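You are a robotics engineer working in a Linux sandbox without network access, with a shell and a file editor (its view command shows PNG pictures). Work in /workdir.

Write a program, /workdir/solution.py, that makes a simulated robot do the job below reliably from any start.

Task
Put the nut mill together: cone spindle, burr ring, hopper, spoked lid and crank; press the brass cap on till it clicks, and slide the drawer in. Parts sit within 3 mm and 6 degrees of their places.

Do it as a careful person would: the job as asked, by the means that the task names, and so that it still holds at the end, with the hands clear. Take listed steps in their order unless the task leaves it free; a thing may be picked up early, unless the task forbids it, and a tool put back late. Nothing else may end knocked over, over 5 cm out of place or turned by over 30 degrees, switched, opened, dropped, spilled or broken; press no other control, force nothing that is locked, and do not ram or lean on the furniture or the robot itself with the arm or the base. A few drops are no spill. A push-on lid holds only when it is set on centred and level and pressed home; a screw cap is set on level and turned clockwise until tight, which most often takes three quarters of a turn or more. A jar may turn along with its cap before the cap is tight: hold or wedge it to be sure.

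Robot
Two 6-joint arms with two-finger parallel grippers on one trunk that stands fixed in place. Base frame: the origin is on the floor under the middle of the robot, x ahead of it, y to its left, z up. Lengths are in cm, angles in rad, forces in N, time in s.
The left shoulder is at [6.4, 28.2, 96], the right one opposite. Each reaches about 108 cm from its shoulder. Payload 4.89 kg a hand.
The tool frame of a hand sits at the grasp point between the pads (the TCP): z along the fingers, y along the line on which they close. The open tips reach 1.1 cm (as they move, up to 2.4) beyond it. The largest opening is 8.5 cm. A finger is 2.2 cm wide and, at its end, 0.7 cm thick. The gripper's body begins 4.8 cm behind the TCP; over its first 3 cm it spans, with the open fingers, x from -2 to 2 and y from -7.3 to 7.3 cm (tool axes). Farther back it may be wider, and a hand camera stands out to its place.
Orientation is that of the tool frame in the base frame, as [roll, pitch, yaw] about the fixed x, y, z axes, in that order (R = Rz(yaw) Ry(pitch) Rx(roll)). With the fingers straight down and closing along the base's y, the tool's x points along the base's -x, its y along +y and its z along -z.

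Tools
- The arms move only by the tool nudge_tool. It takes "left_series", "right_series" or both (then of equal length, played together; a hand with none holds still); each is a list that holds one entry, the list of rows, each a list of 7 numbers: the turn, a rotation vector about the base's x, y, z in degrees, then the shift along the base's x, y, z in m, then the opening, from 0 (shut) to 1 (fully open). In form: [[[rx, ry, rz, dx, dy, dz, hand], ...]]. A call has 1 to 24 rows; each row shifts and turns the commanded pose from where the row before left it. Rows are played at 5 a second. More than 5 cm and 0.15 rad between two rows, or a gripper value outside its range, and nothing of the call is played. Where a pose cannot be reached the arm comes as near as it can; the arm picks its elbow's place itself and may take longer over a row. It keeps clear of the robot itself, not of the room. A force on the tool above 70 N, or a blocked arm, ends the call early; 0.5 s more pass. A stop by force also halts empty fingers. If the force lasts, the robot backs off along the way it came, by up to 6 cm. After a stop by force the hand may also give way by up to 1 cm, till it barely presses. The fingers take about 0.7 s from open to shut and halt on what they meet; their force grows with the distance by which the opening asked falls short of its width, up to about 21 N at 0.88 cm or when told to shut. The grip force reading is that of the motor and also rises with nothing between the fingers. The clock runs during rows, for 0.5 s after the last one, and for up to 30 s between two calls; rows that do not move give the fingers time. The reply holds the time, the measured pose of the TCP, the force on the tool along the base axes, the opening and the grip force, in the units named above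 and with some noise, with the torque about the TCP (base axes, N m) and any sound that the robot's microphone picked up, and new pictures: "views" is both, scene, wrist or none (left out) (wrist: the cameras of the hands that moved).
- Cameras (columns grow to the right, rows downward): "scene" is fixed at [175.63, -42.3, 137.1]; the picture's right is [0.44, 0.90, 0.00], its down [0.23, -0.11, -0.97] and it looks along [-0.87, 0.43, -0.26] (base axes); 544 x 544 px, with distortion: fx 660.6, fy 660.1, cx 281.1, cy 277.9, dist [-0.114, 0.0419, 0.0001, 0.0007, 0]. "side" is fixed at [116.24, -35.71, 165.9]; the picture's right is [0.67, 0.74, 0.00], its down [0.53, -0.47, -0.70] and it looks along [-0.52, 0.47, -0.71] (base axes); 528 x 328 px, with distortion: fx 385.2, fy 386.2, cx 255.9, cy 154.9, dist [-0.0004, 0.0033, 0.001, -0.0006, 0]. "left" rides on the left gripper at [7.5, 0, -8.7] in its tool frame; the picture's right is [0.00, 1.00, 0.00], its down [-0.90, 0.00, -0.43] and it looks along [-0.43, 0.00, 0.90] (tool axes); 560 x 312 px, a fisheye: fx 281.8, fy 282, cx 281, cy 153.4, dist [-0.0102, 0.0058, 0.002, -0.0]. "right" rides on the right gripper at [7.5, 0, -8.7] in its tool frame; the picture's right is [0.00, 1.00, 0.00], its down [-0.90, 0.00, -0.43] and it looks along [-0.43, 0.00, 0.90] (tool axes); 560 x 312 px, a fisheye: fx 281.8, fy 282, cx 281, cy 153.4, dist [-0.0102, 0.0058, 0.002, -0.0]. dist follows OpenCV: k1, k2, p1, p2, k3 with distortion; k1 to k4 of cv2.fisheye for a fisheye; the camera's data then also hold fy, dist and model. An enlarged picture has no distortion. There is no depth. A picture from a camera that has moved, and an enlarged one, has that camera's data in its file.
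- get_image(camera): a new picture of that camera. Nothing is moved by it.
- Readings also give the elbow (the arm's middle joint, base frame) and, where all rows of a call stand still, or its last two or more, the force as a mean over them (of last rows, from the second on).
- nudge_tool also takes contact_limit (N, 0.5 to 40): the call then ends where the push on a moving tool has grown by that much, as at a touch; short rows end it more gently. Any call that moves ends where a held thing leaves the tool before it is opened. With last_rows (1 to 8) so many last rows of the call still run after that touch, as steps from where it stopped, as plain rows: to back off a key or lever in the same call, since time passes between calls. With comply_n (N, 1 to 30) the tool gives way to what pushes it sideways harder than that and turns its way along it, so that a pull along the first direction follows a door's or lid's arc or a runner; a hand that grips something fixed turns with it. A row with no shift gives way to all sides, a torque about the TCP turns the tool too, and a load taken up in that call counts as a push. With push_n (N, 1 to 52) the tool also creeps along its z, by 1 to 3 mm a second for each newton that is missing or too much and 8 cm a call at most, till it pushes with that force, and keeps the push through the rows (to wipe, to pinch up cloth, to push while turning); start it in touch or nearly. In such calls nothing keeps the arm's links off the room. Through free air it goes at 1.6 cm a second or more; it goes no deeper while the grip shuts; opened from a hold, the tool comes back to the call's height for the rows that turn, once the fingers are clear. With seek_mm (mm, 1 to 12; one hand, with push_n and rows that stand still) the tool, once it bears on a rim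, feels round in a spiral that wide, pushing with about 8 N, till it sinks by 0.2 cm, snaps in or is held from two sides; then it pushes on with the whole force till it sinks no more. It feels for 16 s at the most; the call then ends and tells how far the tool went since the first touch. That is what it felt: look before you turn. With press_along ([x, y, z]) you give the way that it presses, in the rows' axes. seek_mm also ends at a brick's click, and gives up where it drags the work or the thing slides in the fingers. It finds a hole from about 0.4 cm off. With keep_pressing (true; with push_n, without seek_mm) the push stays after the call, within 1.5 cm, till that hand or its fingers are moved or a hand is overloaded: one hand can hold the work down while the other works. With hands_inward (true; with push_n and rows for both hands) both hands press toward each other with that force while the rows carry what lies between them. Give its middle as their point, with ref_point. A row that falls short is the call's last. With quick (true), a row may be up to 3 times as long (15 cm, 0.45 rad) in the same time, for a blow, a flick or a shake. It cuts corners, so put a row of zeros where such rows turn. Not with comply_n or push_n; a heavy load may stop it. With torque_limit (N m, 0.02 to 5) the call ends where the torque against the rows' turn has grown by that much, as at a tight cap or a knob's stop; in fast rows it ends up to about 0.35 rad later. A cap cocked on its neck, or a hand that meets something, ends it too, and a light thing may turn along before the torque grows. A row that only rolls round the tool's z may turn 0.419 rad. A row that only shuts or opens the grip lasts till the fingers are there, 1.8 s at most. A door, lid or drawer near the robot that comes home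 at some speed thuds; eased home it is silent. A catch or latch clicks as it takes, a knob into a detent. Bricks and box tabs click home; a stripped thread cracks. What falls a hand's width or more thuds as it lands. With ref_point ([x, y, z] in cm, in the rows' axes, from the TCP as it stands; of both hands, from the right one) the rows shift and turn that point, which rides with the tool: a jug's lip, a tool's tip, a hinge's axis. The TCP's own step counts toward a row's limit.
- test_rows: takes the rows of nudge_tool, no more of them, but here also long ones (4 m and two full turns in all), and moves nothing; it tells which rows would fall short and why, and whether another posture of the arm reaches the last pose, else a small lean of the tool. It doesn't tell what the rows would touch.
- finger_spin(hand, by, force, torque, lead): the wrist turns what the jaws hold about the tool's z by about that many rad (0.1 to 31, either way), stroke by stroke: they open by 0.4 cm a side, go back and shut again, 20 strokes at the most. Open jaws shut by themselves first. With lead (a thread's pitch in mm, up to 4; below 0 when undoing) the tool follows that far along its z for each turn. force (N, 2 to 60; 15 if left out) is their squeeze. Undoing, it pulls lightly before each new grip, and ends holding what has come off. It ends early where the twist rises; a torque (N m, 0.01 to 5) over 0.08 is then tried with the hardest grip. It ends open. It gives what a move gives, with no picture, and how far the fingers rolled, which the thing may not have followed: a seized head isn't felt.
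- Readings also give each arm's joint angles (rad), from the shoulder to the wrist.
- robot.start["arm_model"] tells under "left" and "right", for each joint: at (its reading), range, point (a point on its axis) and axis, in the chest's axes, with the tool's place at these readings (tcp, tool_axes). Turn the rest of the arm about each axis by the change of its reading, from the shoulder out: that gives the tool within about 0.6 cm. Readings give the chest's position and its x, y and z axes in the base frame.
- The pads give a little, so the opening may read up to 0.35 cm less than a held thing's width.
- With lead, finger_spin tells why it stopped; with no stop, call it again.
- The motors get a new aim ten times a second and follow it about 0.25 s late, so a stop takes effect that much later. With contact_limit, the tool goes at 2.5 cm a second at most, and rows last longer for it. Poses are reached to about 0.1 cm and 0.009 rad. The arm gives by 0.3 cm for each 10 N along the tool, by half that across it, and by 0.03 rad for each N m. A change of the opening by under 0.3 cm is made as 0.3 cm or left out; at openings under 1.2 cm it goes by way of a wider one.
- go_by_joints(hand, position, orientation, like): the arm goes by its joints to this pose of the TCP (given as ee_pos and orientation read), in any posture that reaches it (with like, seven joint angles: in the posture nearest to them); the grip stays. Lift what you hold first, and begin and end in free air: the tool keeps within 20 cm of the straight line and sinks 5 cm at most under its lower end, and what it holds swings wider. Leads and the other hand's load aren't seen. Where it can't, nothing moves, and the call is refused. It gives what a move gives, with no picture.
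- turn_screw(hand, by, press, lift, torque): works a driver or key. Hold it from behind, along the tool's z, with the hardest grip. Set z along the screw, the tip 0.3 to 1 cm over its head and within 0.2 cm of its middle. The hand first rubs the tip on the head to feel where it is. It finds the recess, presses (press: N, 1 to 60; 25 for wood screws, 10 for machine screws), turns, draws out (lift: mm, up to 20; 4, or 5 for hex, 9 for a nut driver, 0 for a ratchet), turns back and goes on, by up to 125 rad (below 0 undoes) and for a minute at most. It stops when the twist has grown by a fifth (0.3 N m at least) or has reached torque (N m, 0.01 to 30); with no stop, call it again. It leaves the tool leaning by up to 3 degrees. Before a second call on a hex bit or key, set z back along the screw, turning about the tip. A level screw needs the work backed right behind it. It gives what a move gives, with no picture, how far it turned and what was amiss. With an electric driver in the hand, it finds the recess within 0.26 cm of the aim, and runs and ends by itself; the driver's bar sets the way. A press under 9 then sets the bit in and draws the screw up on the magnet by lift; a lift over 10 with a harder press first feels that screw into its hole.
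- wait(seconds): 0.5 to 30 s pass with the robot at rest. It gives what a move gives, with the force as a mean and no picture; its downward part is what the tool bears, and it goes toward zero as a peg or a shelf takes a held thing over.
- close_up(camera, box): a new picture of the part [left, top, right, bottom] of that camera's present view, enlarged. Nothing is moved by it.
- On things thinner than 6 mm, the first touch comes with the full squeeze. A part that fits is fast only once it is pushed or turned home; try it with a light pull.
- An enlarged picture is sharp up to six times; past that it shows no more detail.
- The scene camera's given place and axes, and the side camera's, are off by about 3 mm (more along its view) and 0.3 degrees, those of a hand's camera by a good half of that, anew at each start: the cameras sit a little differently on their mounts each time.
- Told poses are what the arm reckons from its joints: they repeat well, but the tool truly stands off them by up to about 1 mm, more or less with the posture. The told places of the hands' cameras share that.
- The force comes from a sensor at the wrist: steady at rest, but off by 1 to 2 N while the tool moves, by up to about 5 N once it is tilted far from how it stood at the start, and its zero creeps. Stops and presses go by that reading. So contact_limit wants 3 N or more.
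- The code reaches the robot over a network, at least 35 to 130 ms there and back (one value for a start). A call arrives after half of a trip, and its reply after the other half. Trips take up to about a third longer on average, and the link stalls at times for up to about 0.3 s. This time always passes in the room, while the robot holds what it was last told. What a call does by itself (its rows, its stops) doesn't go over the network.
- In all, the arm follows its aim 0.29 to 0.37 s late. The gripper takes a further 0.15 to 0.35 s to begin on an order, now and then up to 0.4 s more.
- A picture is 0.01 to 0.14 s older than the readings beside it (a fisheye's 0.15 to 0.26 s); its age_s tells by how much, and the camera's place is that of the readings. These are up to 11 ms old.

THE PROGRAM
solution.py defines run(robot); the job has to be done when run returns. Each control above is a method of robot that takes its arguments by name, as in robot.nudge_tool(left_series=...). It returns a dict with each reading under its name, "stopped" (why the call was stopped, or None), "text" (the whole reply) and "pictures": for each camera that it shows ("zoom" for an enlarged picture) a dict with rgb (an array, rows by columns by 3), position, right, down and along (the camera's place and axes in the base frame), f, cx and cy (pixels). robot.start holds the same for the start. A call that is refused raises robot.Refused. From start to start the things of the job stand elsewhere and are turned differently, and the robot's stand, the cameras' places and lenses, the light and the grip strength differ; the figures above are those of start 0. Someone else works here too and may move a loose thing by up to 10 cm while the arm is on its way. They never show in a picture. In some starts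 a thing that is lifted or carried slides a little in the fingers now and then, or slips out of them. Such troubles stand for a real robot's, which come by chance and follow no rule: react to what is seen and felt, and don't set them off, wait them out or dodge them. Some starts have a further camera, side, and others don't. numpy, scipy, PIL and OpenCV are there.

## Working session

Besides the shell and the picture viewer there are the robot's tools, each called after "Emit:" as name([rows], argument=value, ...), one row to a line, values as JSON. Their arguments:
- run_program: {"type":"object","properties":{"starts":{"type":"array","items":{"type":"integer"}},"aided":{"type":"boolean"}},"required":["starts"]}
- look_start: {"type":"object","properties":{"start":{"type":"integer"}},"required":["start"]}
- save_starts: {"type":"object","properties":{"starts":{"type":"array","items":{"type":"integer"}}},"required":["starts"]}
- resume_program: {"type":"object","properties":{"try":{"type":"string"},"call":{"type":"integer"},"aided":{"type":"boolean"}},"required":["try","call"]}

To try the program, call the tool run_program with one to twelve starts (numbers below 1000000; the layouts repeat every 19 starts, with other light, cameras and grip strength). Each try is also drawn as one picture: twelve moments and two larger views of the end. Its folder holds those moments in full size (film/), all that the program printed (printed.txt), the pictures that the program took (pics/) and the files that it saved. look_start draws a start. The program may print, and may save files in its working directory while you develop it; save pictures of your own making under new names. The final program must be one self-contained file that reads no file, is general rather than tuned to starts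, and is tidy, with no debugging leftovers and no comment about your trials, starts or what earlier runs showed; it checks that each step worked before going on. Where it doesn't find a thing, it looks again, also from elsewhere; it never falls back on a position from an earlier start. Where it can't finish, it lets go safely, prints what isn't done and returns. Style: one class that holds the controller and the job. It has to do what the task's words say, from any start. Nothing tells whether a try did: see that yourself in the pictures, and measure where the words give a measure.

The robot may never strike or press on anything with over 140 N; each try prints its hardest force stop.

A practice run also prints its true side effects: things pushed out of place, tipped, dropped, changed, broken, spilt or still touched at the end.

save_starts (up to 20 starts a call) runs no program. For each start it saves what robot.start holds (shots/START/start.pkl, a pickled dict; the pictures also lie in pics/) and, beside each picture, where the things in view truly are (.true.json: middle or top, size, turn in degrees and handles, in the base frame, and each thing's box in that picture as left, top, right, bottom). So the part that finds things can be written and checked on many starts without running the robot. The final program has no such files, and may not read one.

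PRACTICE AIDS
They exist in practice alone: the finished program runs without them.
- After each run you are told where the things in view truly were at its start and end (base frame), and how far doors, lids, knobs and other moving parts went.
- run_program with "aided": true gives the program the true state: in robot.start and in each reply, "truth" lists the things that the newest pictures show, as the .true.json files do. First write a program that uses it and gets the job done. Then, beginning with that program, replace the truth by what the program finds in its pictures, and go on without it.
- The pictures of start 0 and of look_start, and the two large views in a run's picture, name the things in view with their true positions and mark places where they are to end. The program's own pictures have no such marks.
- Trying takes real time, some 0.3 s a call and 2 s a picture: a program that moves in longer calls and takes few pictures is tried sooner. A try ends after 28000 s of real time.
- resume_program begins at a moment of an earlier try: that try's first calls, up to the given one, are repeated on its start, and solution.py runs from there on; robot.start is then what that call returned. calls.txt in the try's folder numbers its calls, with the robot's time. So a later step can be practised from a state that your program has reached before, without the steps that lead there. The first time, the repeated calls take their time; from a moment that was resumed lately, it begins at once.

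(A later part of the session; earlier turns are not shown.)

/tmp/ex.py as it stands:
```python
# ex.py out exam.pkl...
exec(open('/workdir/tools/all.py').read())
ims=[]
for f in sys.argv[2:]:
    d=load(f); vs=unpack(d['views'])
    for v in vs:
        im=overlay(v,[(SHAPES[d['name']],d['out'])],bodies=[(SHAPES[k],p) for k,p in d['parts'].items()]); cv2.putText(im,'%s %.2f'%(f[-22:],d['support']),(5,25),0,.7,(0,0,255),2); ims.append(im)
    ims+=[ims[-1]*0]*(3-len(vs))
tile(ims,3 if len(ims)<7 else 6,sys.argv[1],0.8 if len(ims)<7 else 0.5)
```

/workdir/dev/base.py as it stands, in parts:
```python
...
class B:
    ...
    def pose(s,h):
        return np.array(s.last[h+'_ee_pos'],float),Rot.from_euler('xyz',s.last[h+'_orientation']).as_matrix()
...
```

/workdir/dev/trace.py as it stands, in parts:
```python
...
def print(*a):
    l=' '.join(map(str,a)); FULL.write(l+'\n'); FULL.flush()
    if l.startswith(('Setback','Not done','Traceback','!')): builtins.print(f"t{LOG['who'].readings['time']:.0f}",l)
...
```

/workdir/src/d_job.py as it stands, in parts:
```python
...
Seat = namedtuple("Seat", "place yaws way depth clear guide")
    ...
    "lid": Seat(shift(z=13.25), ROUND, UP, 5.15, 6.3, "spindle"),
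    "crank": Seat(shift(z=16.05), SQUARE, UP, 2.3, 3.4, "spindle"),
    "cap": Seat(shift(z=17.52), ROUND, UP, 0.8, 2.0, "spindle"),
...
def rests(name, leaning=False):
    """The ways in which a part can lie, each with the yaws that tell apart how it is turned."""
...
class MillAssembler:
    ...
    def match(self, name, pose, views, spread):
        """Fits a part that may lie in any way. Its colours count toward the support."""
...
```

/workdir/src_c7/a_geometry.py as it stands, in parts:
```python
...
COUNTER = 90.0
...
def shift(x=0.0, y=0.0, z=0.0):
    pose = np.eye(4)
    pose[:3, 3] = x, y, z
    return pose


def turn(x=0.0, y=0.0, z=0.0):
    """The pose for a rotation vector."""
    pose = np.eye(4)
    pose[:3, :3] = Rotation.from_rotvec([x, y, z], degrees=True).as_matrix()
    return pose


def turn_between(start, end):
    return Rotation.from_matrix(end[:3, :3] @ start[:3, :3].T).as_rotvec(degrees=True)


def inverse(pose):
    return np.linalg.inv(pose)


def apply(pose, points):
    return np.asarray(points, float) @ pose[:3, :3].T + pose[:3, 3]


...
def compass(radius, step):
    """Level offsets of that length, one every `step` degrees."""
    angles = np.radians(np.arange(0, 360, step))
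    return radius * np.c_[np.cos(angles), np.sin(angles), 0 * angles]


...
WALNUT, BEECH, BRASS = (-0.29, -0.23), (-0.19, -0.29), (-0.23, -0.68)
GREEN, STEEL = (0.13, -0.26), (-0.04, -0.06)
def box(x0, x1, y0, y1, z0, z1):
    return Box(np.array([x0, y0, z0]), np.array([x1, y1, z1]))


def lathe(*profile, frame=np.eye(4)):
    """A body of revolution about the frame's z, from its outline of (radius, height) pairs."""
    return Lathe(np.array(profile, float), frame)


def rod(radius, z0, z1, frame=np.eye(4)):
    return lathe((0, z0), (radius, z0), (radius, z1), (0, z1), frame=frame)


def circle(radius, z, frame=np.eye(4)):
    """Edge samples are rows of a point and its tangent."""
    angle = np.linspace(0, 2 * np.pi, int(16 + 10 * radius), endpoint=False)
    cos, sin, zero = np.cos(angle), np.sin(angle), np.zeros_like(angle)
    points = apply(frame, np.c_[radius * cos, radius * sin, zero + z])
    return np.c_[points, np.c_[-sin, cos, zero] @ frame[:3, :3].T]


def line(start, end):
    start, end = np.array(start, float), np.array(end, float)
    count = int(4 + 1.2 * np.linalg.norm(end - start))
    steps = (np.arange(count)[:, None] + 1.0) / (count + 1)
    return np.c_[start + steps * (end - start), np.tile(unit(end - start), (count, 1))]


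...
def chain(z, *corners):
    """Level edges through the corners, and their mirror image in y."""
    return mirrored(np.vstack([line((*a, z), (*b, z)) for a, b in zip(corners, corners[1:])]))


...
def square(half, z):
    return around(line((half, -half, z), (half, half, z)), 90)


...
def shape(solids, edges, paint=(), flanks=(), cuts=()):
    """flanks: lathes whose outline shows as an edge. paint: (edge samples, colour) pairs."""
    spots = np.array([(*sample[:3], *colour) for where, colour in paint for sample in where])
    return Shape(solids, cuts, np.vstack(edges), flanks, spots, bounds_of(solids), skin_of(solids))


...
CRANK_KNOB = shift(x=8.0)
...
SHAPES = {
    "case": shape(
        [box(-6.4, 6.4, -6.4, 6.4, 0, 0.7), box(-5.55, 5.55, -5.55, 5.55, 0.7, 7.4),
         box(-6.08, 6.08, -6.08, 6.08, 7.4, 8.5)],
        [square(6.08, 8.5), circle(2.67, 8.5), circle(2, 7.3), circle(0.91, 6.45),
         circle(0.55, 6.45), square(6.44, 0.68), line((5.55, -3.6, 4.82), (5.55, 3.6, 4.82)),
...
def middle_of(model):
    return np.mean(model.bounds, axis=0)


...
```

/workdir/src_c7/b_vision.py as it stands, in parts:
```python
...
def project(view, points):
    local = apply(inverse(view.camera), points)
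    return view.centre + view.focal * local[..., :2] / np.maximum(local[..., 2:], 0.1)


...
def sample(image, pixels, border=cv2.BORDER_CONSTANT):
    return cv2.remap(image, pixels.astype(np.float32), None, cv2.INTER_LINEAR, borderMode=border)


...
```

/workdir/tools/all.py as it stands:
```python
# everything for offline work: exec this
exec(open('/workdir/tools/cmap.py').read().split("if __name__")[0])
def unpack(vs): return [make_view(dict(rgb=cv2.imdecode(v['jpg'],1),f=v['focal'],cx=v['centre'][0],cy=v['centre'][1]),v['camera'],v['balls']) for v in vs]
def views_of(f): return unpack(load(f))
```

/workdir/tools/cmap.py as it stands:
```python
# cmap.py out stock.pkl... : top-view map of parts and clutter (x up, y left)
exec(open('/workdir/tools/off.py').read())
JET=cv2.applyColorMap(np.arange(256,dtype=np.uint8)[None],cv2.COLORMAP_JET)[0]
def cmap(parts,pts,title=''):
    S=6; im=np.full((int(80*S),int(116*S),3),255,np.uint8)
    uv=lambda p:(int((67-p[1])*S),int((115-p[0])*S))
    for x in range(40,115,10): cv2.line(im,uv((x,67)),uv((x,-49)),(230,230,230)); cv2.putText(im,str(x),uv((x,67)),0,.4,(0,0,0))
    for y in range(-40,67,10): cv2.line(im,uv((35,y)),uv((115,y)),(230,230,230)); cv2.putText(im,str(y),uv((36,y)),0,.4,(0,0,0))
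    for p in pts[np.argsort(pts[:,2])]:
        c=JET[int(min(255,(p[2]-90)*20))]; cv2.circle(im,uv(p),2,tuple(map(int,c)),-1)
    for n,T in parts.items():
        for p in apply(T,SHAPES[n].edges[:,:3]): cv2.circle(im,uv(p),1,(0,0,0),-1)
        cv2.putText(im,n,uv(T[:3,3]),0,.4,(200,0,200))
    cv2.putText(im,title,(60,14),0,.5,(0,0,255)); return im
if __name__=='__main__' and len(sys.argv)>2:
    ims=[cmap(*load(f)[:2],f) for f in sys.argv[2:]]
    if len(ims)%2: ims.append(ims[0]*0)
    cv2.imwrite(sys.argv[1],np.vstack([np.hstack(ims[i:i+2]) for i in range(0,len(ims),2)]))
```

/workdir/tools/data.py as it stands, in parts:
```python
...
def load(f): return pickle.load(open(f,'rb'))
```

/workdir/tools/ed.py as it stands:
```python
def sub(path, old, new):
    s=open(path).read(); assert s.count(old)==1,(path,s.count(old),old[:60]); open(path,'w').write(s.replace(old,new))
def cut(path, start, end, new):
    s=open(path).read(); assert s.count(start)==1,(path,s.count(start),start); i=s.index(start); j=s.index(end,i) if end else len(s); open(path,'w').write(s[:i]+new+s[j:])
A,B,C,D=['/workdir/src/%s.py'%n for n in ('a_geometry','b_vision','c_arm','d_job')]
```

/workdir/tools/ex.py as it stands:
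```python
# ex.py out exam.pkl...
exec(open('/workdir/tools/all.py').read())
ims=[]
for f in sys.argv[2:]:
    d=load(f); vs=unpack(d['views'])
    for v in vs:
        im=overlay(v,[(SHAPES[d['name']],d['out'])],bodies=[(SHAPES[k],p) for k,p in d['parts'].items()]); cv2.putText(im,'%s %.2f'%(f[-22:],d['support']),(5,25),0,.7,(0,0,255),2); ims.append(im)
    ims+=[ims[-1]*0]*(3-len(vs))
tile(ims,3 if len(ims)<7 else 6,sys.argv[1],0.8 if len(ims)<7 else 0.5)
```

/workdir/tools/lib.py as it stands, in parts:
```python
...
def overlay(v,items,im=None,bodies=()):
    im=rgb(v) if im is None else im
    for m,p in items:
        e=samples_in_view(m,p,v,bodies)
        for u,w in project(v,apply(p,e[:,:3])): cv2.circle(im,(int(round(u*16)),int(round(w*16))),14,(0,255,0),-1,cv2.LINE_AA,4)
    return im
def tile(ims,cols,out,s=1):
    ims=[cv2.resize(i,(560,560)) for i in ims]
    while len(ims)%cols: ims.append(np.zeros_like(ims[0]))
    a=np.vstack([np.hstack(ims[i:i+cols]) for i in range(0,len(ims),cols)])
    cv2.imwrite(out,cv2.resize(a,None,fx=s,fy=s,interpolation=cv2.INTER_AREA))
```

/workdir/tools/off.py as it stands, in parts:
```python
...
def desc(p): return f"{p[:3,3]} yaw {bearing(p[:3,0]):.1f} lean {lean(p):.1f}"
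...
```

```bash
cd /workdir; awk '/PLAN crank/{f=1} f' runs/027_start103/log.txt | grep -v "^   far" | cut -c1-190 | head -120
```

```text
PLAN crank t463 left head 214->-65 tilt 25->25 cost 2.6 goal [ 75.67  -3.38 106.01] yaw -155.2 lean 0.0
   fit059 crank sup 0.90 [69.26 21.92 89.99] yaw 124.1 lean 0.0 d [-0.04  0.14 -0.01] r [-0.    0.    0.19]
   fit060 crank sup 0.88 [69.3  21.9  89.97] yaw 124.1 lean 0.0 d [ 0.04 -0.02 -0.01] r [-0.    0.   -0.03]
!SLIP crank at [69.26 21.9  93.06] yaw 124.1 lean 0.2 case [75.67 -3.38] heard 
Setback: the crank slipped out of the fingers.
EXAM 1 crank guess [69.33 21.7  89.89] yaw 124.0 lean 0.6 -> 0.82 [69.43 21.67 89.84] yaw 123.8 lean 1.2
STOCK cpu 65.3 t 636.7 {'left': array([ 0.19, -0.01, -0.2 ]), 'right': array([ 0.03, -0.02,  0.17])}
   spindle [75.73 -3.39 95.16] yaw 25.0 lean 0.5
   ring [75.65 -3.31 97.31] yaw 113.5 lean 0.6
   hopper [75.67 -3.29 98.5 ] yaw -6.3 lean 0.1
   lid [ 75.63  -3.3  103.3 ] yaw 76.7 lean 0.1
   case [75.64 -3.31 90.  ] yaw 113.6 lean 0.0
   drawer [64.19 10.8  90.  ] yaw 7.2 lean 0.0
   block [80.49 15.72 90.  ] yaw 28.8 lean 0.0
   cap [59.57 34.28 90.  ] yaw 0.0 lean 0.0
   crank [69.43 21.67 89.84] yaw 123.8 lean 1.2
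PLAN crank t637 right head 64->-35 tilt 24->25 cost 2.9 goal [ 75.64  -3.32 106.05] yaw 25.0 lean 0.0
   fit061 crank sup 0.94 [69.43 21.95 89.92] yaw 124.4 lean 1.2 d [0.01 0.28 0.08] r [ 0.   -0.    0.56]
   fit062 crank sup 0.95 [69.37 21.94 90.02] yaw 124.3 lean 1.2 d [-0.06 -0.01  0.1 ] r [ 0.    0.   -0.05]
!SLIP crank at [69.32 21.95 93.07] yaw 124.3 lean 1.2 case [75.64 -3.31] heard 
Setback: the crank slipped out of the fingers.
EXAM 2 crank guess [68.97 20.63 91.2 ] yaw 114.2 lean 79.9 -> 0.79 [69.04 21.01 91.06] yaw 111.2 lean 74.6
STOCK cpu 59.7 t 825.4 {'left': array([ 0.19, -0.01, -0.2 ]), 'right': array([ 0.03, -0.02,  0.17])}
   spindle [91.71 46.6  95.16] yaw 1.9 lean 0.5
   ring [91.67 46.71 97.31] yaw 90.4 lean 0.6
   hopper [91.69 46.72 98.5 ] yaw -29.3 lean 0.1
   lid [ 91.64  46.72 103.3 ] yaw 53.7 lean 0.1
   case [91.66 46.71 90.  ] yaw 90.5 lean 0.0
   drawer [64.22 10.79 90.  ] yaw 7.2 lean 0.0
   block [80.51 15.74 90.  ] yaw 28.8 lean 0.0
   cap [59.59 34.26 90.  ] yaw 0.0 lean 0.0
   crank [69.04 21.01 91.06] yaw 111.2 lean 74.6
PLAN crank t825 left head 21->90 tilt -30->45 cost 2.1 goal [74.23 28.71 90.  ] yaw 180.0 lean 0.0
   fit063 crank sup 0.86 [69.14 20.82 91.05] yaw 109.3 lean 74.6 d [ 0.1  -0.2  -0.01] r [-0.  -0.  -1.9]
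   fit064 crank sup 0.79 [69.15 20.85 91.01] yaw 107.7 lean 74.6 d [ 0.01  0.04 -0.04] r [-0.   -0.   -1.54]
   fit065 crank sup 0.91 [69.12 20.63 93.98] yaw 110.5 lean 75.6 d [-0.01 -0.2   0.01] r [-1.77  0.43  2.77]
   fit066 crank sup 0.93 [74.36 28.63 93.12] yaw 179.4 lean 1.7 d [ 0.04 -0.01  0.11] r [-0.02 -1.65 -0.27]
   t899 [4.0] stop=in row 20 (left hand): touch p [74.34 27.5  93.  ] off [0.01 0.05 1.9 ] F [-1.4, 1.9, 1.8] T [-0.26, -0.22, -0.21] op 2.48
EXAM 3 crank guess [74.23 28.75 89.9 ] yaw 180.0 lean 0.3 -> 0.83 [74.28 28.75 89.8 ] yaw -179.6 lean 0.8
PLAN crank t918 left head -30->-28 tilt 26->25 cost 51.9 goal [ 91.65  46.7  106.05] yaw -178.1 lean 0.0
   fit067 crank sup 0.93 [74.19 28.57 89.83] yaw 180.0 lean 0.8 d [-0.09 -0.18  0.03] r [ 0.    0.   -0.46]
   fit068 crank sup 0.94 [74.21 28.56 89.89] yaw 179.7 lean 0.8 d [ 0.02 -0.01  0.06] r [-0.    0.   -0.23]
   fit069 crank sup 0.96 [74.15 28.49 92.91] yaw 179.6 lean 0.2 d [-0.06 -0.08  0.1 ] r [ 0.51  1.04 -0.14]
   fit070 crank sup 0.97 [ 89.93  47.57 109.5 ] yaw -178.4 lean 0.7 d [ 0.05 -0.01  0.06] r [-0.34 -0.52 -0.14]
   fit071 spindle sup 0.22 [91.66 46.55 95.16] yaw -17.1 lean 0.5 d [-0.05 -0.05  0.  ] r [  0.01  -0.06 -19.  ]
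Setback: the spindle is not where it was.
   ROUTE gap 0.3 at row 2/11 held crank
!SLIP crank at [76.66 29.5  93.82] yaw -179.3 lean 1.2 case [91.66 46.71] heard thud
Setback: the crank slipped out of the fingers.
EXAM 4 crank guess [84.64 39.77 91.22] yaw 84.7 lean 81.9 -> 0.37 [84.9  39.53 90.97] yaw 87.6 lean 81.2
EXAM 5 crank guess [84.64 42.97 91.11] yaw -87.9 lean 84.0 -> 0.37 [84.83 43.04 91.31] yaw -91.4 lean 81.3
EXAM 6 crank guess [84.95 30.64 90.74] yaw 95.9 lean 75.9 -> 0.55 [84.22 29.94 91.09] yaw 42.0 lean 75.2
EXAM 7 crank guess [83.37 30.11 90.03] yaw -157.7 lean 1.0 -> 0.41 [83.89 29.52 91.22] yaw -136.4 lean 80.0
STOCK cpu 160.6 t 1224.1 {'left': array([ 0.19, -0.01, -0.2 ]), 'right': array([ 0.03, -0.02,  0.17])}
   spindle [75.73 -3.39 95.16] yaw 25.0 lean 0.5
   ring [75.65 -3.31 97.31] yaw 113.4 lean 0.6
   hopper [75.67 -3.29 98.5 ] yaw -6.3 lean 0.1
   lid [ 75.63  -3.3  103.3 ] yaw 76.7 lean 0.1
   case [75.64 -3.31 90.  ] yaw 113.5 lean 0.0
   drawer [60.79 17.45 90.  ] yaw 7.7 lean 0.0
   block [80.52 15.72 90.  ] yaw 28.8 lean 0.0
   cap [59.58 34.29 90.  ] yaw 0.0 lean 0.0
Setback: the crank is not to be seen.
Not done: mounting the crank, mounting the cap, mounting the drawer, shutting the drawer
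```

View /workdir/runs/027_start103/film.png

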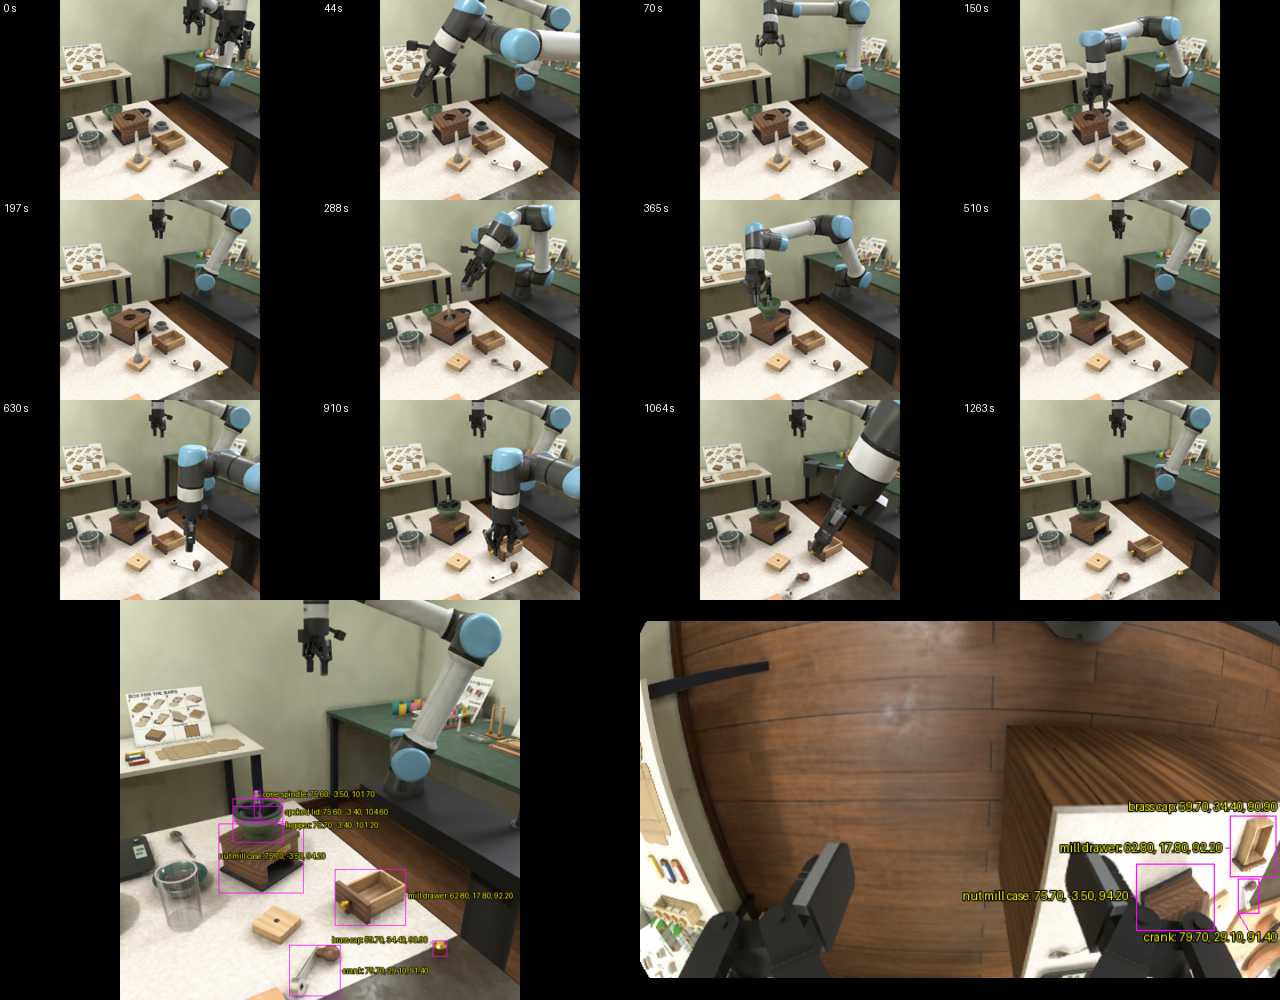

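```bash
cd /workdir && python3 tools/ex.py /tmp/m.png runs/027_start103/exam6.pkl runs/027_start103/exam7.pkl; grep -n "crank" src/a_geometry.py; sed -n '/def laid/,/^def /p' src/a_geometry.py; head -3 runs/027_start103/calls.txt; awk '$0 ~ / (49[0-9]|50[0-3])\./' runs/027_start103/calls.txt | cut -c1-220 | head -20
```

```text
221:    "crank": shape(
def laid(model, turned):
    """The pose of a part that is turned so and rests on the ground with its middle over the origin."""
    x, y, _ = apply(turned, middle_of(model))
    return shift(-x, -y, -apply(turned, model.skin)[:, 2].min()) @ turned


def distance(model, pose, points, within=0.0):
1 3.1 s nudge_tool
2 7.7 s nudge_tool
3 10.0 s nudge_tool
194 492.1 s nudge_tool
195 493.9 s nudge_tool
196 495.8 s nudge_tool
197 496.2 s close_up
198 498.5 s nudge_tool
199 500.7 s nudge_tool
200 502.4 s nudge_tool
```

View /tmp/m.png

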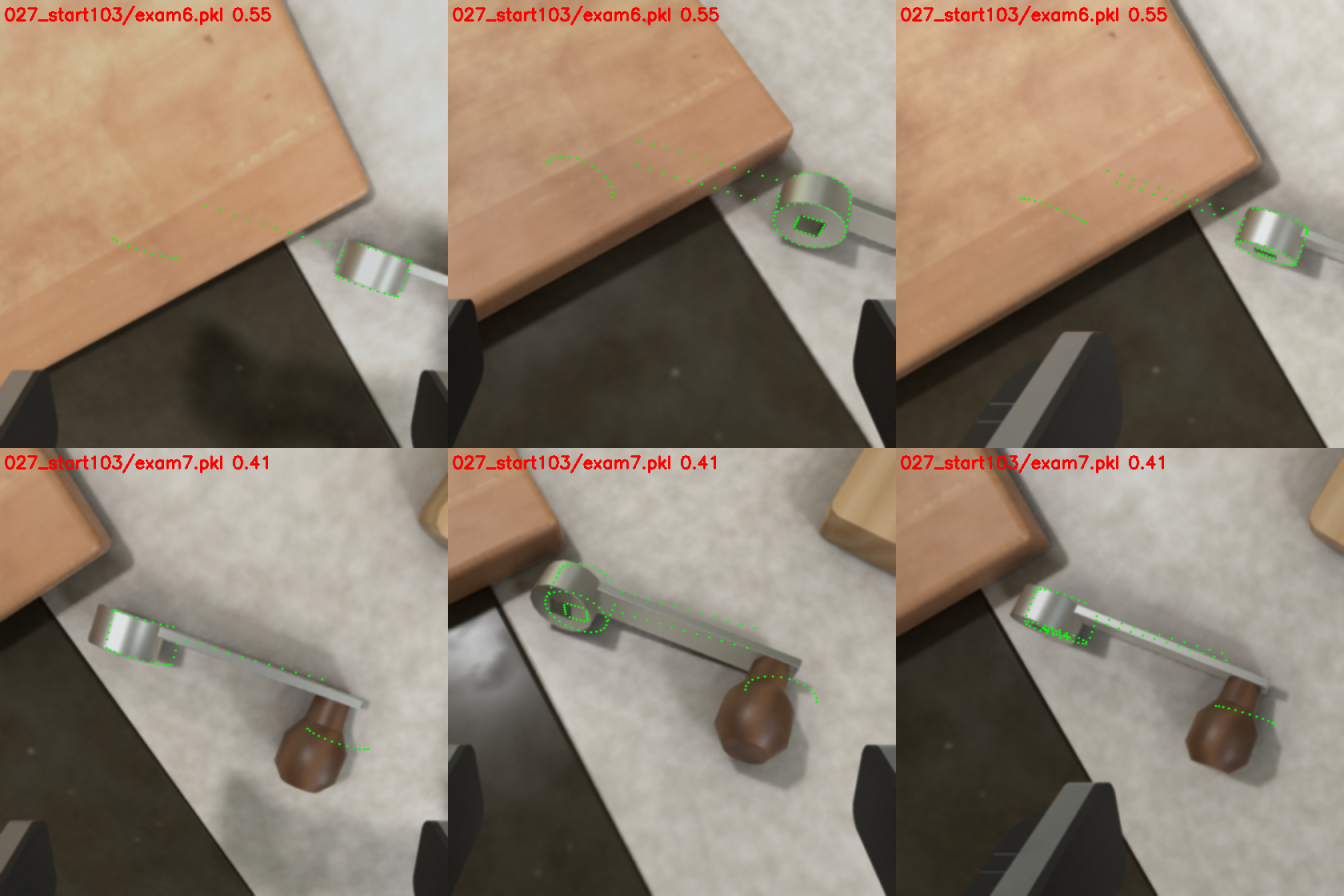

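```bash
cd /workdir && sed -n 95,332p src/a_geometry.py
```

```text
def rod(radius, z0, z1, frame=np.eye(4)):
    return lathe((0, z0), (radius, z0), (radius, z1), (0, z1), frame=frame)


def circle(radius, z, frame=np.eye(4)):
    """Edge samples are rows of a point and its tangent."""
    angle = np.linspace(0, 2 * np.pi, int(16 + 10 * radius), endpoint=False)
    cos, sin, zero = np.cos(angle), np.sin(angle), np.zeros_like(angle)
    points = apply(frame, np.c_[radius * cos, radius * sin, zero + z])
    return np.c_[points, np.c_[-sin, cos, zero] @ frame[:3, :3].T]


def line(start, end):
    start, end = np.array(start, float), np.array(end, float)
    count = int(4 + 1.2 * np.linalg.norm(end - start))
    steps = (np.arange(count)[:, None] + 1.0) / (count + 1)
    return np.c_[start + steps * (end - start), np.tile(unit(end - start), (count, 1))]


def mirrored(edges):
    return np.vstack([edges, edges * [1, -1, 1, 1, -1, 1]])


def chain(z, *corners):
    """Level edges through the corners, and their mirror image in y."""
    return mirrored(np.vstack([line((*a, z), (*b, z)) for a, b in zip(corners, corners[1:])]))


def around(edges, step):
    """The edges, repeated every `step` degrees about z."""
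    return np.vstack([(edges.reshape(-1, 3) @ turn(z=a)[:3, :3].T).reshape(-1, 6)
                      for a in range(0, 360, step)])


def square(half, z):
    return around(line((half, -half, z), (half, half, z)), 90)


def bounds_of(solids):
    corners = []
    for solid in solids:
        if isinstance(solid, Box):
            corners += [solid.low, solid.high]
        else:
            r, (z0, z1) = solid.profile[:, 0].max(), np.sort(solid.profile[:, 1])[[0, -1]]
            corners += list(apply(solid.frame, [(-r, -r, z0), (r, r, z1)]))
    return Box(np.min(corners, axis=0), np.max(corners, axis=0))


def skin_of(solids):
    """Points about 1.5 cm apart on the edges of the solids."""
    points = []
    for solid in solids:
        if isinstance(solid, Box):
            ticks = [np.linspace(a, b, int((b - a) / 1.5) + 2) for a, b in zip(*solid)]
            grid = np.stack(np.meshgrid(*ticks), axis=-1).reshape(-1, 3)
            points += list(grid[((grid == solid.low) | (grid == solid.high)).sum(axis=1) >= 2])
        else:
            points += [p for r, z in solid.profile if r for p in circle(r, z, solid.frame)[::3, :3]]
    return np.array(points)[np.unique(np.round(points), axis=0, return_index=True)[1]]


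def shape(solids, edges, paint=(), flanks=(), cuts=()):
    """flanks: lathes whose outline shows as an edge. paint: (edge samples, colour) pairs."""
    spots = np.array([(*sample[:3], *colour) for where, colour in paint for sample in where])
    return Shape(solids, cuts, np.vstack(edges), flanks, spots, bounds_of(solids), skin_of(solids))


def pads(opening, tip):
    """The fingers' pale side faces, as the hand's camera sees them."""
    inner, outer, back = opening / 2 + 0.11, opening / 2 + 0.74, tip - 3.65
    edges = [line((1.1, y, tip - 0.4), (1.1, y, back)) for y in (inner, outer)]
    edges += [line((x, inner, z), (x, outer, z)) for x, z in ((1.1, back), (0.98, tip))]
    return shape([box(-1, 1, inner, outer, back, tip - 0.2)], [mirrored(np.vstack(edges))])


LUG = (0.375, 2.55), (0.375, 3.29), (-0.375, 3.29), (-0.375, 2.55)
CRANK_KNOB = shift(x=8.0)
DRAWER_KNOB = shift(6.17, 0, 2.2) @ turn(y=90)

# Each origin is under the part's axis or middle. The case's slot and the drawer's knob face +x.
SHAPES = {
    "case": shape(
        [box(-6.4, 6.4, -6.4, 6.4, 0, 0.7), box(-5.55, 5.55, -5.55, 5.55, 0.7, 7.4),
         box(-6.08, 6.08, -6.08, 6.08, 7.4, 8.5)],
        [square(6.08, 8.5), circle(2.67, 8.5), circle(2, 7.3), circle(0.91, 6.45),
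         circle(0.55, 6.45), square(6.44, 0.68), line((5.55, -3.6, 4.82), (5.55, 3.6, 4.82)),
         chain(8.5, (0.48, 2.6), (0.48, 3.41), (-0.48, 3.41), (-0.48, 2.6))],
        [(square(4.5, 8.5), WALNUT), (line((5.55, -2.8, 5.8), (5.55, 2.8, 5.8)), BRASS),
         (line((-5.55, -2.8, 5.8), (-5.55, 2.8, 5.8)), WALNUT)],
        cuts=[rod(2.67, 7.3, 20), rod(2, 6.45, 20), box(-0.48, 0.48, -3.41, 3.41, 7.3, 20),
              box(-4.6, 20, -3.75, 3.75, 0.7, 4.82)]),
    "block": shape(
        [box(-3.18, 3.18, -3.18, 3.18, 0, 1.8)], [square(3.18, 1.8)], [(square(2.6, 1.8), BEECH)]),
    "spindle": shape(
        [rod(0.39, 0, 1.3), lathe((0, 1.3), (1.75, 1.3), (1.75, 1.42), (0.7, 4.6), (0, 4.6)),
         rod(0.6, 4.6, 10.95), box(-0.39, 0.39, -0.39, 0.39, 10.95, 12.4),
         lathe((0, 12.4), (0.35, 12.4), (0.35, 13.13), (0.25, 13.25), (0, 13.25))],
        [circle(1.75, 1.42), circle(0.7, 4.6), circle(0.6, 10.95), square(0.39, 12.4),
         circle(0.35, 13.13), circle(0.25, 13.25)],
        [(circle(1.25, 3), STEEL), (circle(0.55, 8)[::3], STEEL)],
        flanks=[lathe((1.75, 1.42), (0.7, 4.6)), lathe((0.6, 4.6), (0.6, 10.95)),
                lathe((0.35, 12.4), (0.35, 13.13))]),
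    "ring": shape(
        [lathe((1.8, 0), (2.58, 0), (2.58, 2.28), (2.46, 2.4), (2.1, 2.4), (1.5, 0.9)),
         box(-0.37, 0.37, 2, 3.29, 0, 1.06), box(-0.37, 0.37, -3.29, -2, 0, 1.06)],
        [circle(2.585, 2.28), circle(2.1, 2.4), circle(2.58, 0), circle(1.85, 0),
         chain(1.06, *LUG), chain(0, *LUG)],
        [(circle(2.3, 2.4), STEEL), (circle(2.53, 1.5), STEEL), (circle(2.2, 0), STEEL)],
        flanks=[lathe((2.58, 0), (2.58, 2.28))]),
    "hopper": shape(
        [lathe((2.66, 0), (3.03, 0), (3.03, 1.15), (4.95, 4.28), (4.95, 5.5), (4.68, 5.5),
               (4.6, 5.4), (4.6, 4.3), (2.66, 1.2))],
        [circle(4.955, 5.5), circle(4.68, 5.5), circle(2.66, 1.2), circle(2.66, 0.13),
         circle(4.95, 4.28), circle(4.6, 4.3), circle(3.03, 0)],
        [(circle(3.7, 3), GREEN), (circle(4.8, 5.5), GREEN), (circle(4, 2.7), GREEN)],
        flanks=[lathe((3.03, 1.15), (4.95, 4.28))]),
    "lid": shape(
        [lathe((4, 0), (4.35, 0), (4.52, 0.3), (4.52, 0.75), (5, 0.75), (5, 1.1), (4, 1.1)),
         lathe((0.65, 0), (1.3, 0), (1.3, 2.6), (0.84, 2.6), (0.65, 2.42)),
         *(rod(0.45, 1.2, 4.1, turn(z=a) @ shift(z=0.42) @ turn(y=90)) for a in (0, 120, 240))],
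        [circle(5, 1.1), circle(5, 0.75), circle(4, 1.1), circle(4, 0), circle(1.3, 2.6),
         circle(0.84, 2.6), circle(0.65, 2.42), circle(0.65, 0),
         around(chain(0.85, (1.3, 0.41), (4, 0.41)), 120)],
        [(circle(4.5, 1.1), STEEL), (circle(4.2, 0), STEEL)],
        flanks=[lathe((1.3, 1.1), (1.3, 2.6))]),
    "crank": shape(
        [rod(1.21, 0, 1.48), box(0, 8.7, -0.7, 0.7, 0, 0.5),
         lathe((0, 0.5), (0.7, 0.5), (1.25, 2), (1.25, 3), (0.7, 4), (0, 4), frame=CRANK_KNOB)],
        [circle(1.21, 1.48), circle(1.21, 0.15), square(0.44, 1.48), chain(0.5, (1, 0.7), (7, 0.7)),
         circle(1.25, 2.5, CRANK_KNOB)],
        [(circle(0.6, 4, CRANK_KNOB), WALNUT), (circle(1.2, 2.5, CRANK_KNOB), WALNUT),
         (line((1.5, 0, 0.5), (6, 0, 0.5)), STEEL), (circle(1.16, 0.8)[::2], STEEL)],
        flanks=[lathe((1.21, 0), (1.21, 1.48))],
        cuts=[box(-0.44, 0.44, -0.44, 0.44, -1, 2)]),
    "cap": shape(
        [lathe((0.36, 0), (1.05, 0), (1.05, 1.42), (0.6, 1.82), (0, 1.82), (0, 1), (0.36, 1))],
        [circle(1.05, 1.42), circle(0.6, 1.82), circle(1.05, 0.03), circle(0.5, 0)],
        [(circle(0.85, 1.6), BRASS), (circle(1, 0.7), BRASS), (circle(0.8, 0), BRASS)],
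        flanks=[lathe((1.05, 0), (1.05, 1.42))]),
    "drawer": shape(
        [box(-4.62, 5.22, -3.6, 3.6, 0, 3.5), box(5.22, 6.17, -4.6, 4.6, 0, 4.4),
         rod(0.4, 0, 0.8, DRAWER_KNOB), rod(0.9, 0.8, 2.2, DRAWER_KNOB)],
        [chain(3.5, (-4.62, 0), (-4.62, 3.6), (5.22, 3.6)),
         chain(3.5, (-4.15, 0), (-4.15, 3.12), (4.69, 3.12), (4.69, 0)),
         chain(4.4, (5.22, 0), (5.22, 4.6), (6.17, 4.6), (6.17, 0)),
         chain(0.05, (-4.62, 0), (-4.62, 3.6), (5.22, 3.6)), chain(0.1, (6.17, 0), (6.17, 4.6))],
        [(chain(3.5, (-4.4, 0), (-4.4, 3.4), (4.9, 3.4)), BEECH),
         (line((5.7, -4, 4.4), (5.7, 4, 4.4)), WALNUT), (line((7.1, 0, 3.1), (8, 0, 3.1)), BRASS)],
        flanks=[lathe((0.9, 0.9), (0.9, 1.9), frame=DRAWER_KNOB)],
        cuts=[box(-4.15, 4.69, -3.12, 3.12, 0.47, 20)]),
}


def solid_distance(solid, points):
    """Signed distance from a box or a lathe, below zero inside."""
    if isinstance(solid, Box):
        over = [np.maximum(low - at, at - high) for at, low, high in zip(points.T, *solid)]
        outside = np.sqrt(sum(np.maximum(part, 0) ** 2 for part in over))
        return outside + np.minimum(np.maximum.reduce(over), 0)
    local = apply(inverse(solid.frame), points)
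    r, z = np.hypot(local[:, 0], local[:, 1]), local[:, 2]
    least, inside = np.full(len(r), np.inf), np.zeros(len(r), bool)
    for (r0, z0), (r1, z1) in zip(solid.profile, np.roll(solid.profile, -1, axis=0)):
        if r0 or r1:
            dr, dz = r1 - r0, z1 - z0
            t = np.clip(((r - r0) * dr + (z - z0) * dz) / (dr * dr + dz * dz), 0, 1)
            least = np.minimum(least, np.hypot(r - r0 - t * dr, z - z0 - t * dz))
            if dz:
                inside ^= ((z0 > z) != (z1 > z)) & (r < r0 + (z - z0) * dr / dz)
    return np.where(inside, -least, least)


def middle_of(model):
    return np.mean(model.bounds, axis=0)


def radius_of(model):
    low, high = model.bounds
    return (high - low).max() / 2


def laid(model, turned):
    """The pose of a part that is turned so and rests on the ground with its middle over the origin."""
    x, y, _ = apply(turned, middle_of(model))
    return shift(-x, -y, -apply(turned, model.skin)[:, 2].min()) @ turned


def distance(model, pose, points, within=0.0):
    """Signed distance from a part; farther off than `within`, that from the box around it."""
    local = apply(inverse(pose), np.reshape(points, (-1, 3)))
    result = solid_distance(model.bounds, local)
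    near = result <= within
    if near.any():
        exact = np.min([solid_distance(solid, local[near]) for solid in model.solids], axis=0)
        for cut in model.cuts:
            exact = np.maximum(exact, -solid_distance(cut, local[near]))
        result[near] = exact
    return result.reshape(np.shape(points)[:-1])


def outline(flank, eye):
    """The two lines along which a cone or cylinder turns away from the eye."""
    x, y, z = apply(inverse(flank.frame), eye)
    (r0, z0), (r1, z1) = flank.profile
    cos = (r0 + (r1 - r0) * (z - z0) / (z1 - z0)) / (np.hypot(x, y) + 1e-9)
    lines = []
    if abs(cos) < 0.6:
        for angle in np.arctan2(y, x) + np.arccos(cos) * np.array([1, -1]):
            ends = [(r * np.cos(angle), r * np.sin(angle), h) for r, h in flank.profile]
            lines.append(line(*apply(flank.frame, ends)))
    return lines


def unhidden(points, eye, bodies, balls=()):
    """Which points the eye sees past the (model, pose) bodies and the (x, y, z, radius) balls."""
    rays = unit(eye - points)
    steps = np.r_[0.12, 0.2, np.arange(0.3, 20, 0.2)]
    probes = points[:, None] + rays[:, None] * steps[:, None]
    beyond = steps > np.linalg.norm(eye - points, axis=1)[:, None]
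    seen = np.ones(len(points), bool)
    for model, pose in bodies:
        seen[seen] = ((distance(model, pose, probes[seen]) > -0.02) | beyond[seen]).all(axis=1)
    if len(balls):
        to_ball = balls[None, :, :3] - points[:, None]
        along = np.maximum((to_ball * rays[:, None]).sum(axis=2), 0)
        miss = np.linalg.norm(to_ball - along[..., None] * rays[:, None], axis=2)
        seen &= (miss > balls[:, 3]).all(axis=1)
    return seen


def seen_edges(model, pose, eye, bodies=(), balls=()):
    """The edge samples, in the part's frame, that can be seen from the eye."""
    local_eye = apply(inverse(pose), eye)
    edges = np.vstack([model.edges] + [e for f in model.flanks for e in outline(f, local_eye)])
    return edges[unhidden(apply(pose, edges[:, :3]), eye, [(model, pose), *bodies], balls)]
```

```bash
cd /workdir && cat > /tmp/t.py <<'E'
exec(open('/workdir/tools/all.py').read())
import time
d=load('runs/027_start103/exam7.pkl'); vs=unpack(d['views']); J=MillAssembler.__new__(MillAssembler); J.parts=d['parts']; name='crank'; model=SHAPES[name]
d6=load('runs/027_start103/exam6.pkl')
p=d['out'].copy(); p=shift(*(d6['out']-p)[:3,3])@p
r=J.match(name,p,vs,(0.2,0.2,0.1,6,4,5)); print(r.support,desc(r.pose)); r=J.match(name,r.pose,vs,(0.1,0.1,0.1,6,4,3)); print(r.support,desc(r.pose), r.pose[:3,:3])
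place=apply(d['guess'],middle_of(model)); print('place',place,'true',apply(r.pose,middle_of(model)))
seeds=[shift(*place[:2], COUNTER) @ turn(z=yaw) @ rest for rest, yaws in rests(name) for yaw in yaws[::max(1, len(yaws) // 12)]]
for s in seeds:
    a=np.linalg.norm(turn_between(s,r.pose))
    if a<40:
        m=J.match(name,s,vs,(0.6,0.6,0.05,0,0,8)); print(round(a),(s-r.pose)[:3,3],m.support,desc(m.pose))
# rectified views on the part's xz plane through the axis
ims=[]
for v in vs:
    X,Z=np.meshgrid(np.arange(-2,10.5,.01),np.arange(5,-1,-.01)); P=apply(r.pose,np.dstack([X,0*X,Z]).reshape(-1,3)).reshape(*X.shape,3)
    im=np.clip(np.exp(sample(v.light,project(v,P)))-20,0,255).astype(np.uint8)[...,::-1].copy()
    for x in range(-2,11): cv2.line(im,((x+2)*100,0),((x+2)*100,600),(255,0,0),1)
    for z in range(-1,6): cv2.line(im,(0,(5-z)*100),(1250,(5-z)*100),(255,0,0),1)
    print(apply(inverse(r.pose),v.camera[:3,3]))
    ims.append(im)
cv2.imwrite('/tmp/m.png',np.vstack([ims[0],ims[2]]))
pickle.dump(r.pose,open('/tmp/crankpose.pkl','wb'))
E
timeout 500 python3 -u /tmp/t.py
```

```text
0.5962217874941543 [84.26 29.94 91.13] yaw -137.4 lean 76.2
0.5994717487085794 [84.24 29.94 91.14] yaw -137.7 lean 75.7 [[-0.74  0.13 -0.66]
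 [-0.67 -0.22  0.71]
 [-0.05  0.97  0.25]]
place [79.62 28.59 91.97] true [79.95 28.66 91.42]
14 [-0.16 -1.05  0.05] 0.41303718075117724 [83.89 29.53 91.2 ] yaw -136.2 lean 80.0
18 [-0.91  1.15  0.05] 0.417907091939808 [83.89 29.53 91.21] yaw -136.2 lean 80.0
[ 1.09 19.7   0.09]
[ 5.44 16.69 13.29]
[10.44 26.93  6.49]
```

View /tmp/m.png

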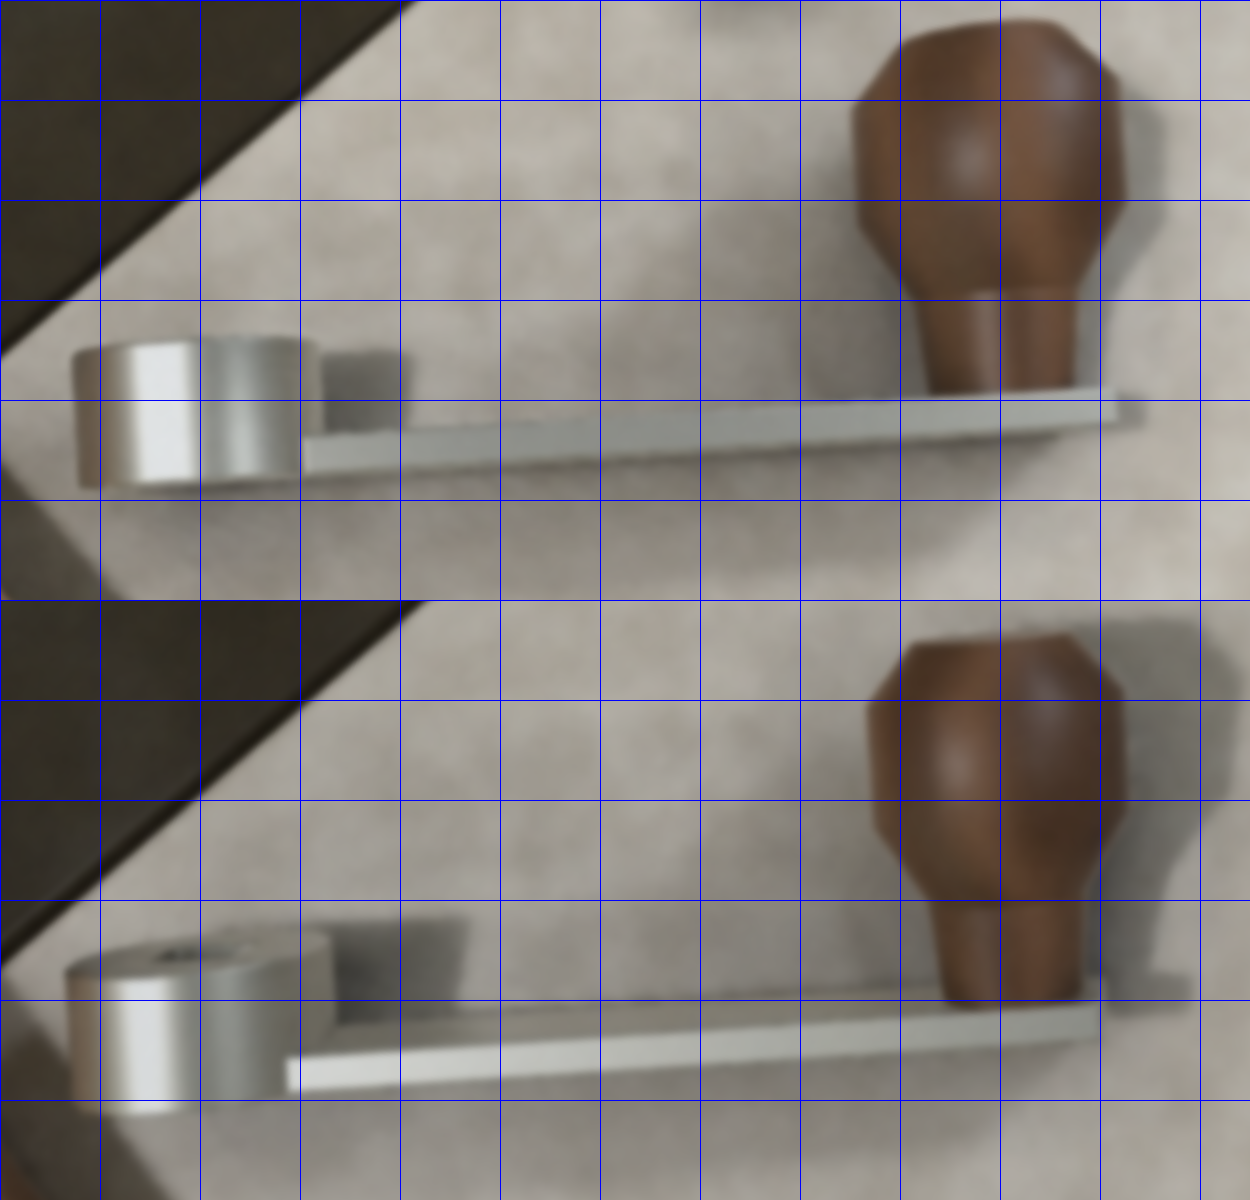

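```bash
cd /workdir && python3 - <<'E'
exec(open('tools/ed.py').read())
cut(A,'    "crank": shape(','    "cap": shape(','''    "crank": shape(
        [rod(1.21, 0, 1.42), box(0, 8.9, -0.7, 0.7, 0.03, 0.41),
         lathe((0, 0.41), *PEAR, (0, 4), frame=CRANK_KNOB)],
        [circle(1.21, 1.42), circle(1.21, 0.05), square(0.44, 1.42), circle(1.3, 2.8, CRANK_KNOB),
         chain(0.41, (1, 0.7), (7, 0.7)), chain(0.03, (1, 0.7), (8.9, 0.7), (8.9, 0))],
        [(circle(0.6, 4, CRANK_KNOB), WALNUT), (circle(1.25, 2.8, CRANK_KNOB), WALNUT),
         (line((1.5, 0, 0.41), (6, 0, 0.41)), STEEL), (circle(1.16, 0.8)[::2], STEEL)],
        flanks=[lathe((1.21, 0), (1.21, 1.42)),
                *(lathe(*ends, frame=CRANK_KNOB) for ends in zip(PEAR, PEAR[1:]))],
        cuts=[box(-0.44, 0.44, -0.44, 0.44, -1, 2)]),
''')
sub(A,'CRANK_KNOB = shift(x=8.0)\n','PEAR = (0.7, 0.41), (0.78, 1.45), (1.3, 2.25), (1.3, 3.35), (0.78, 4.0)\nCRANK_KNOB = shift(x=8.0)\n')
sub(D,'Seat(shift(z=16.05)','Seat(shift(z=16.1)')
E
cat > /tmp/t.py <<'E'
exec(open('/workdir/tools/all.py').read())
import time,glob
ims=[]
for f in ['runs/027_start103/exam%d.pkl'%i for i in (7,2,1,3,6,4)]:
    d=load(f); vs=views=unpack(d['views']); J=self=MillAssembler.__new__(MillAssembler); J.parts=d['parts']; name='crank'; model=SHAPES[name]; guess=d['guess']
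    place=apply(d['guess'],middle_of(model))
    seeds=[shift(*place[:2], COUNTER) @ turn(z=yaw) @ rest for rest, yaws in rests(name) for yaw in yaws[::max(1, len(yaws) // 12)]]
    rough = sorted((self.match(name, seed, views, (0.6, 0.6, 0.05, 0, 0, 8)) for seed in seeds),key=by_support)
    rocked = sorted((self.match(name, guess @ turn(*by), views, (0.4, 0.4, 0.3, 3, 3, 4)) for by in [(0, 0, 0), *compass(10, 60)]), key=by_support)
    rough = rocked[:2] + rough[:4]
    r=min((self.match(name, pose, views, (0.1, 0.1, 0.1, 6, 4, 3)) for pose, _ in rough),key=by_support)
    print(f,round(d['support'],2),'->',[round(x.support,2) for x in rough],round(r.support,2),desc(r.pose),r.pose[2,:3])
    if len(ims)<9: ims+=[overlay(v,[(model,r.pose)]) for v in vs]
tile(ims,3,'/tmp/m.png',0.75)
E
timeout 550 python3 -u /tmp/t.py
```

```text
runs/027_start103/exam7.pkl 0.41 -> [0.38, 0.37, 0.54, 0.53, 0.32, 0.32] 0.74 [84.07 29.93 91.25] yaw -141.7 lean 75.2 [-0.07  0.96  0.26]
runs/027_start103/exam2.pkl 0.79 -> [0.79, 0.79, 0.67, 0.67, 0.35, 0.34] 0.79 [69.09 21.11 91.07] yaw 111.0 lean 74.8 [-0.05  0.96  0.26]
runs/027_start103/exam1.pkl 0.82 -> [0.8, 0.8, 0.75, 0.75, 0.38, 0.29] 0.8 [69.44 21.67 89.91] yaw 123.7 lean 2.1 [-0.04 -0.01  1.  ]
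runs/027_start103/exam3.pkl 0.83 -> [0.85, 0.85, 0.82, 0.82, 0.41, 0.37] 0.85 [74.28 28.74 89.89] yaw -179.8 lean 1.8 [-0.02  0.02  1.  ]
runs/027_start103/exam6.pkl 0.55 -> [0.31, 0.3, 0.33, 0.28, 0.27, 0.26] 0.35 [84.27 29.98 91.04] yaw 46.8 lean 77.7 [-0.02 -0.98  0.21]
runs/027_start103/exam4.pkl 0.37 -> [0.27, 0.27, 0.31, 0.24, 0.23, 0.22] 0.32 [84.99 39.67 90.97] yaw 89.4 lean 80.3 [0.03 0.99 0.17]
```

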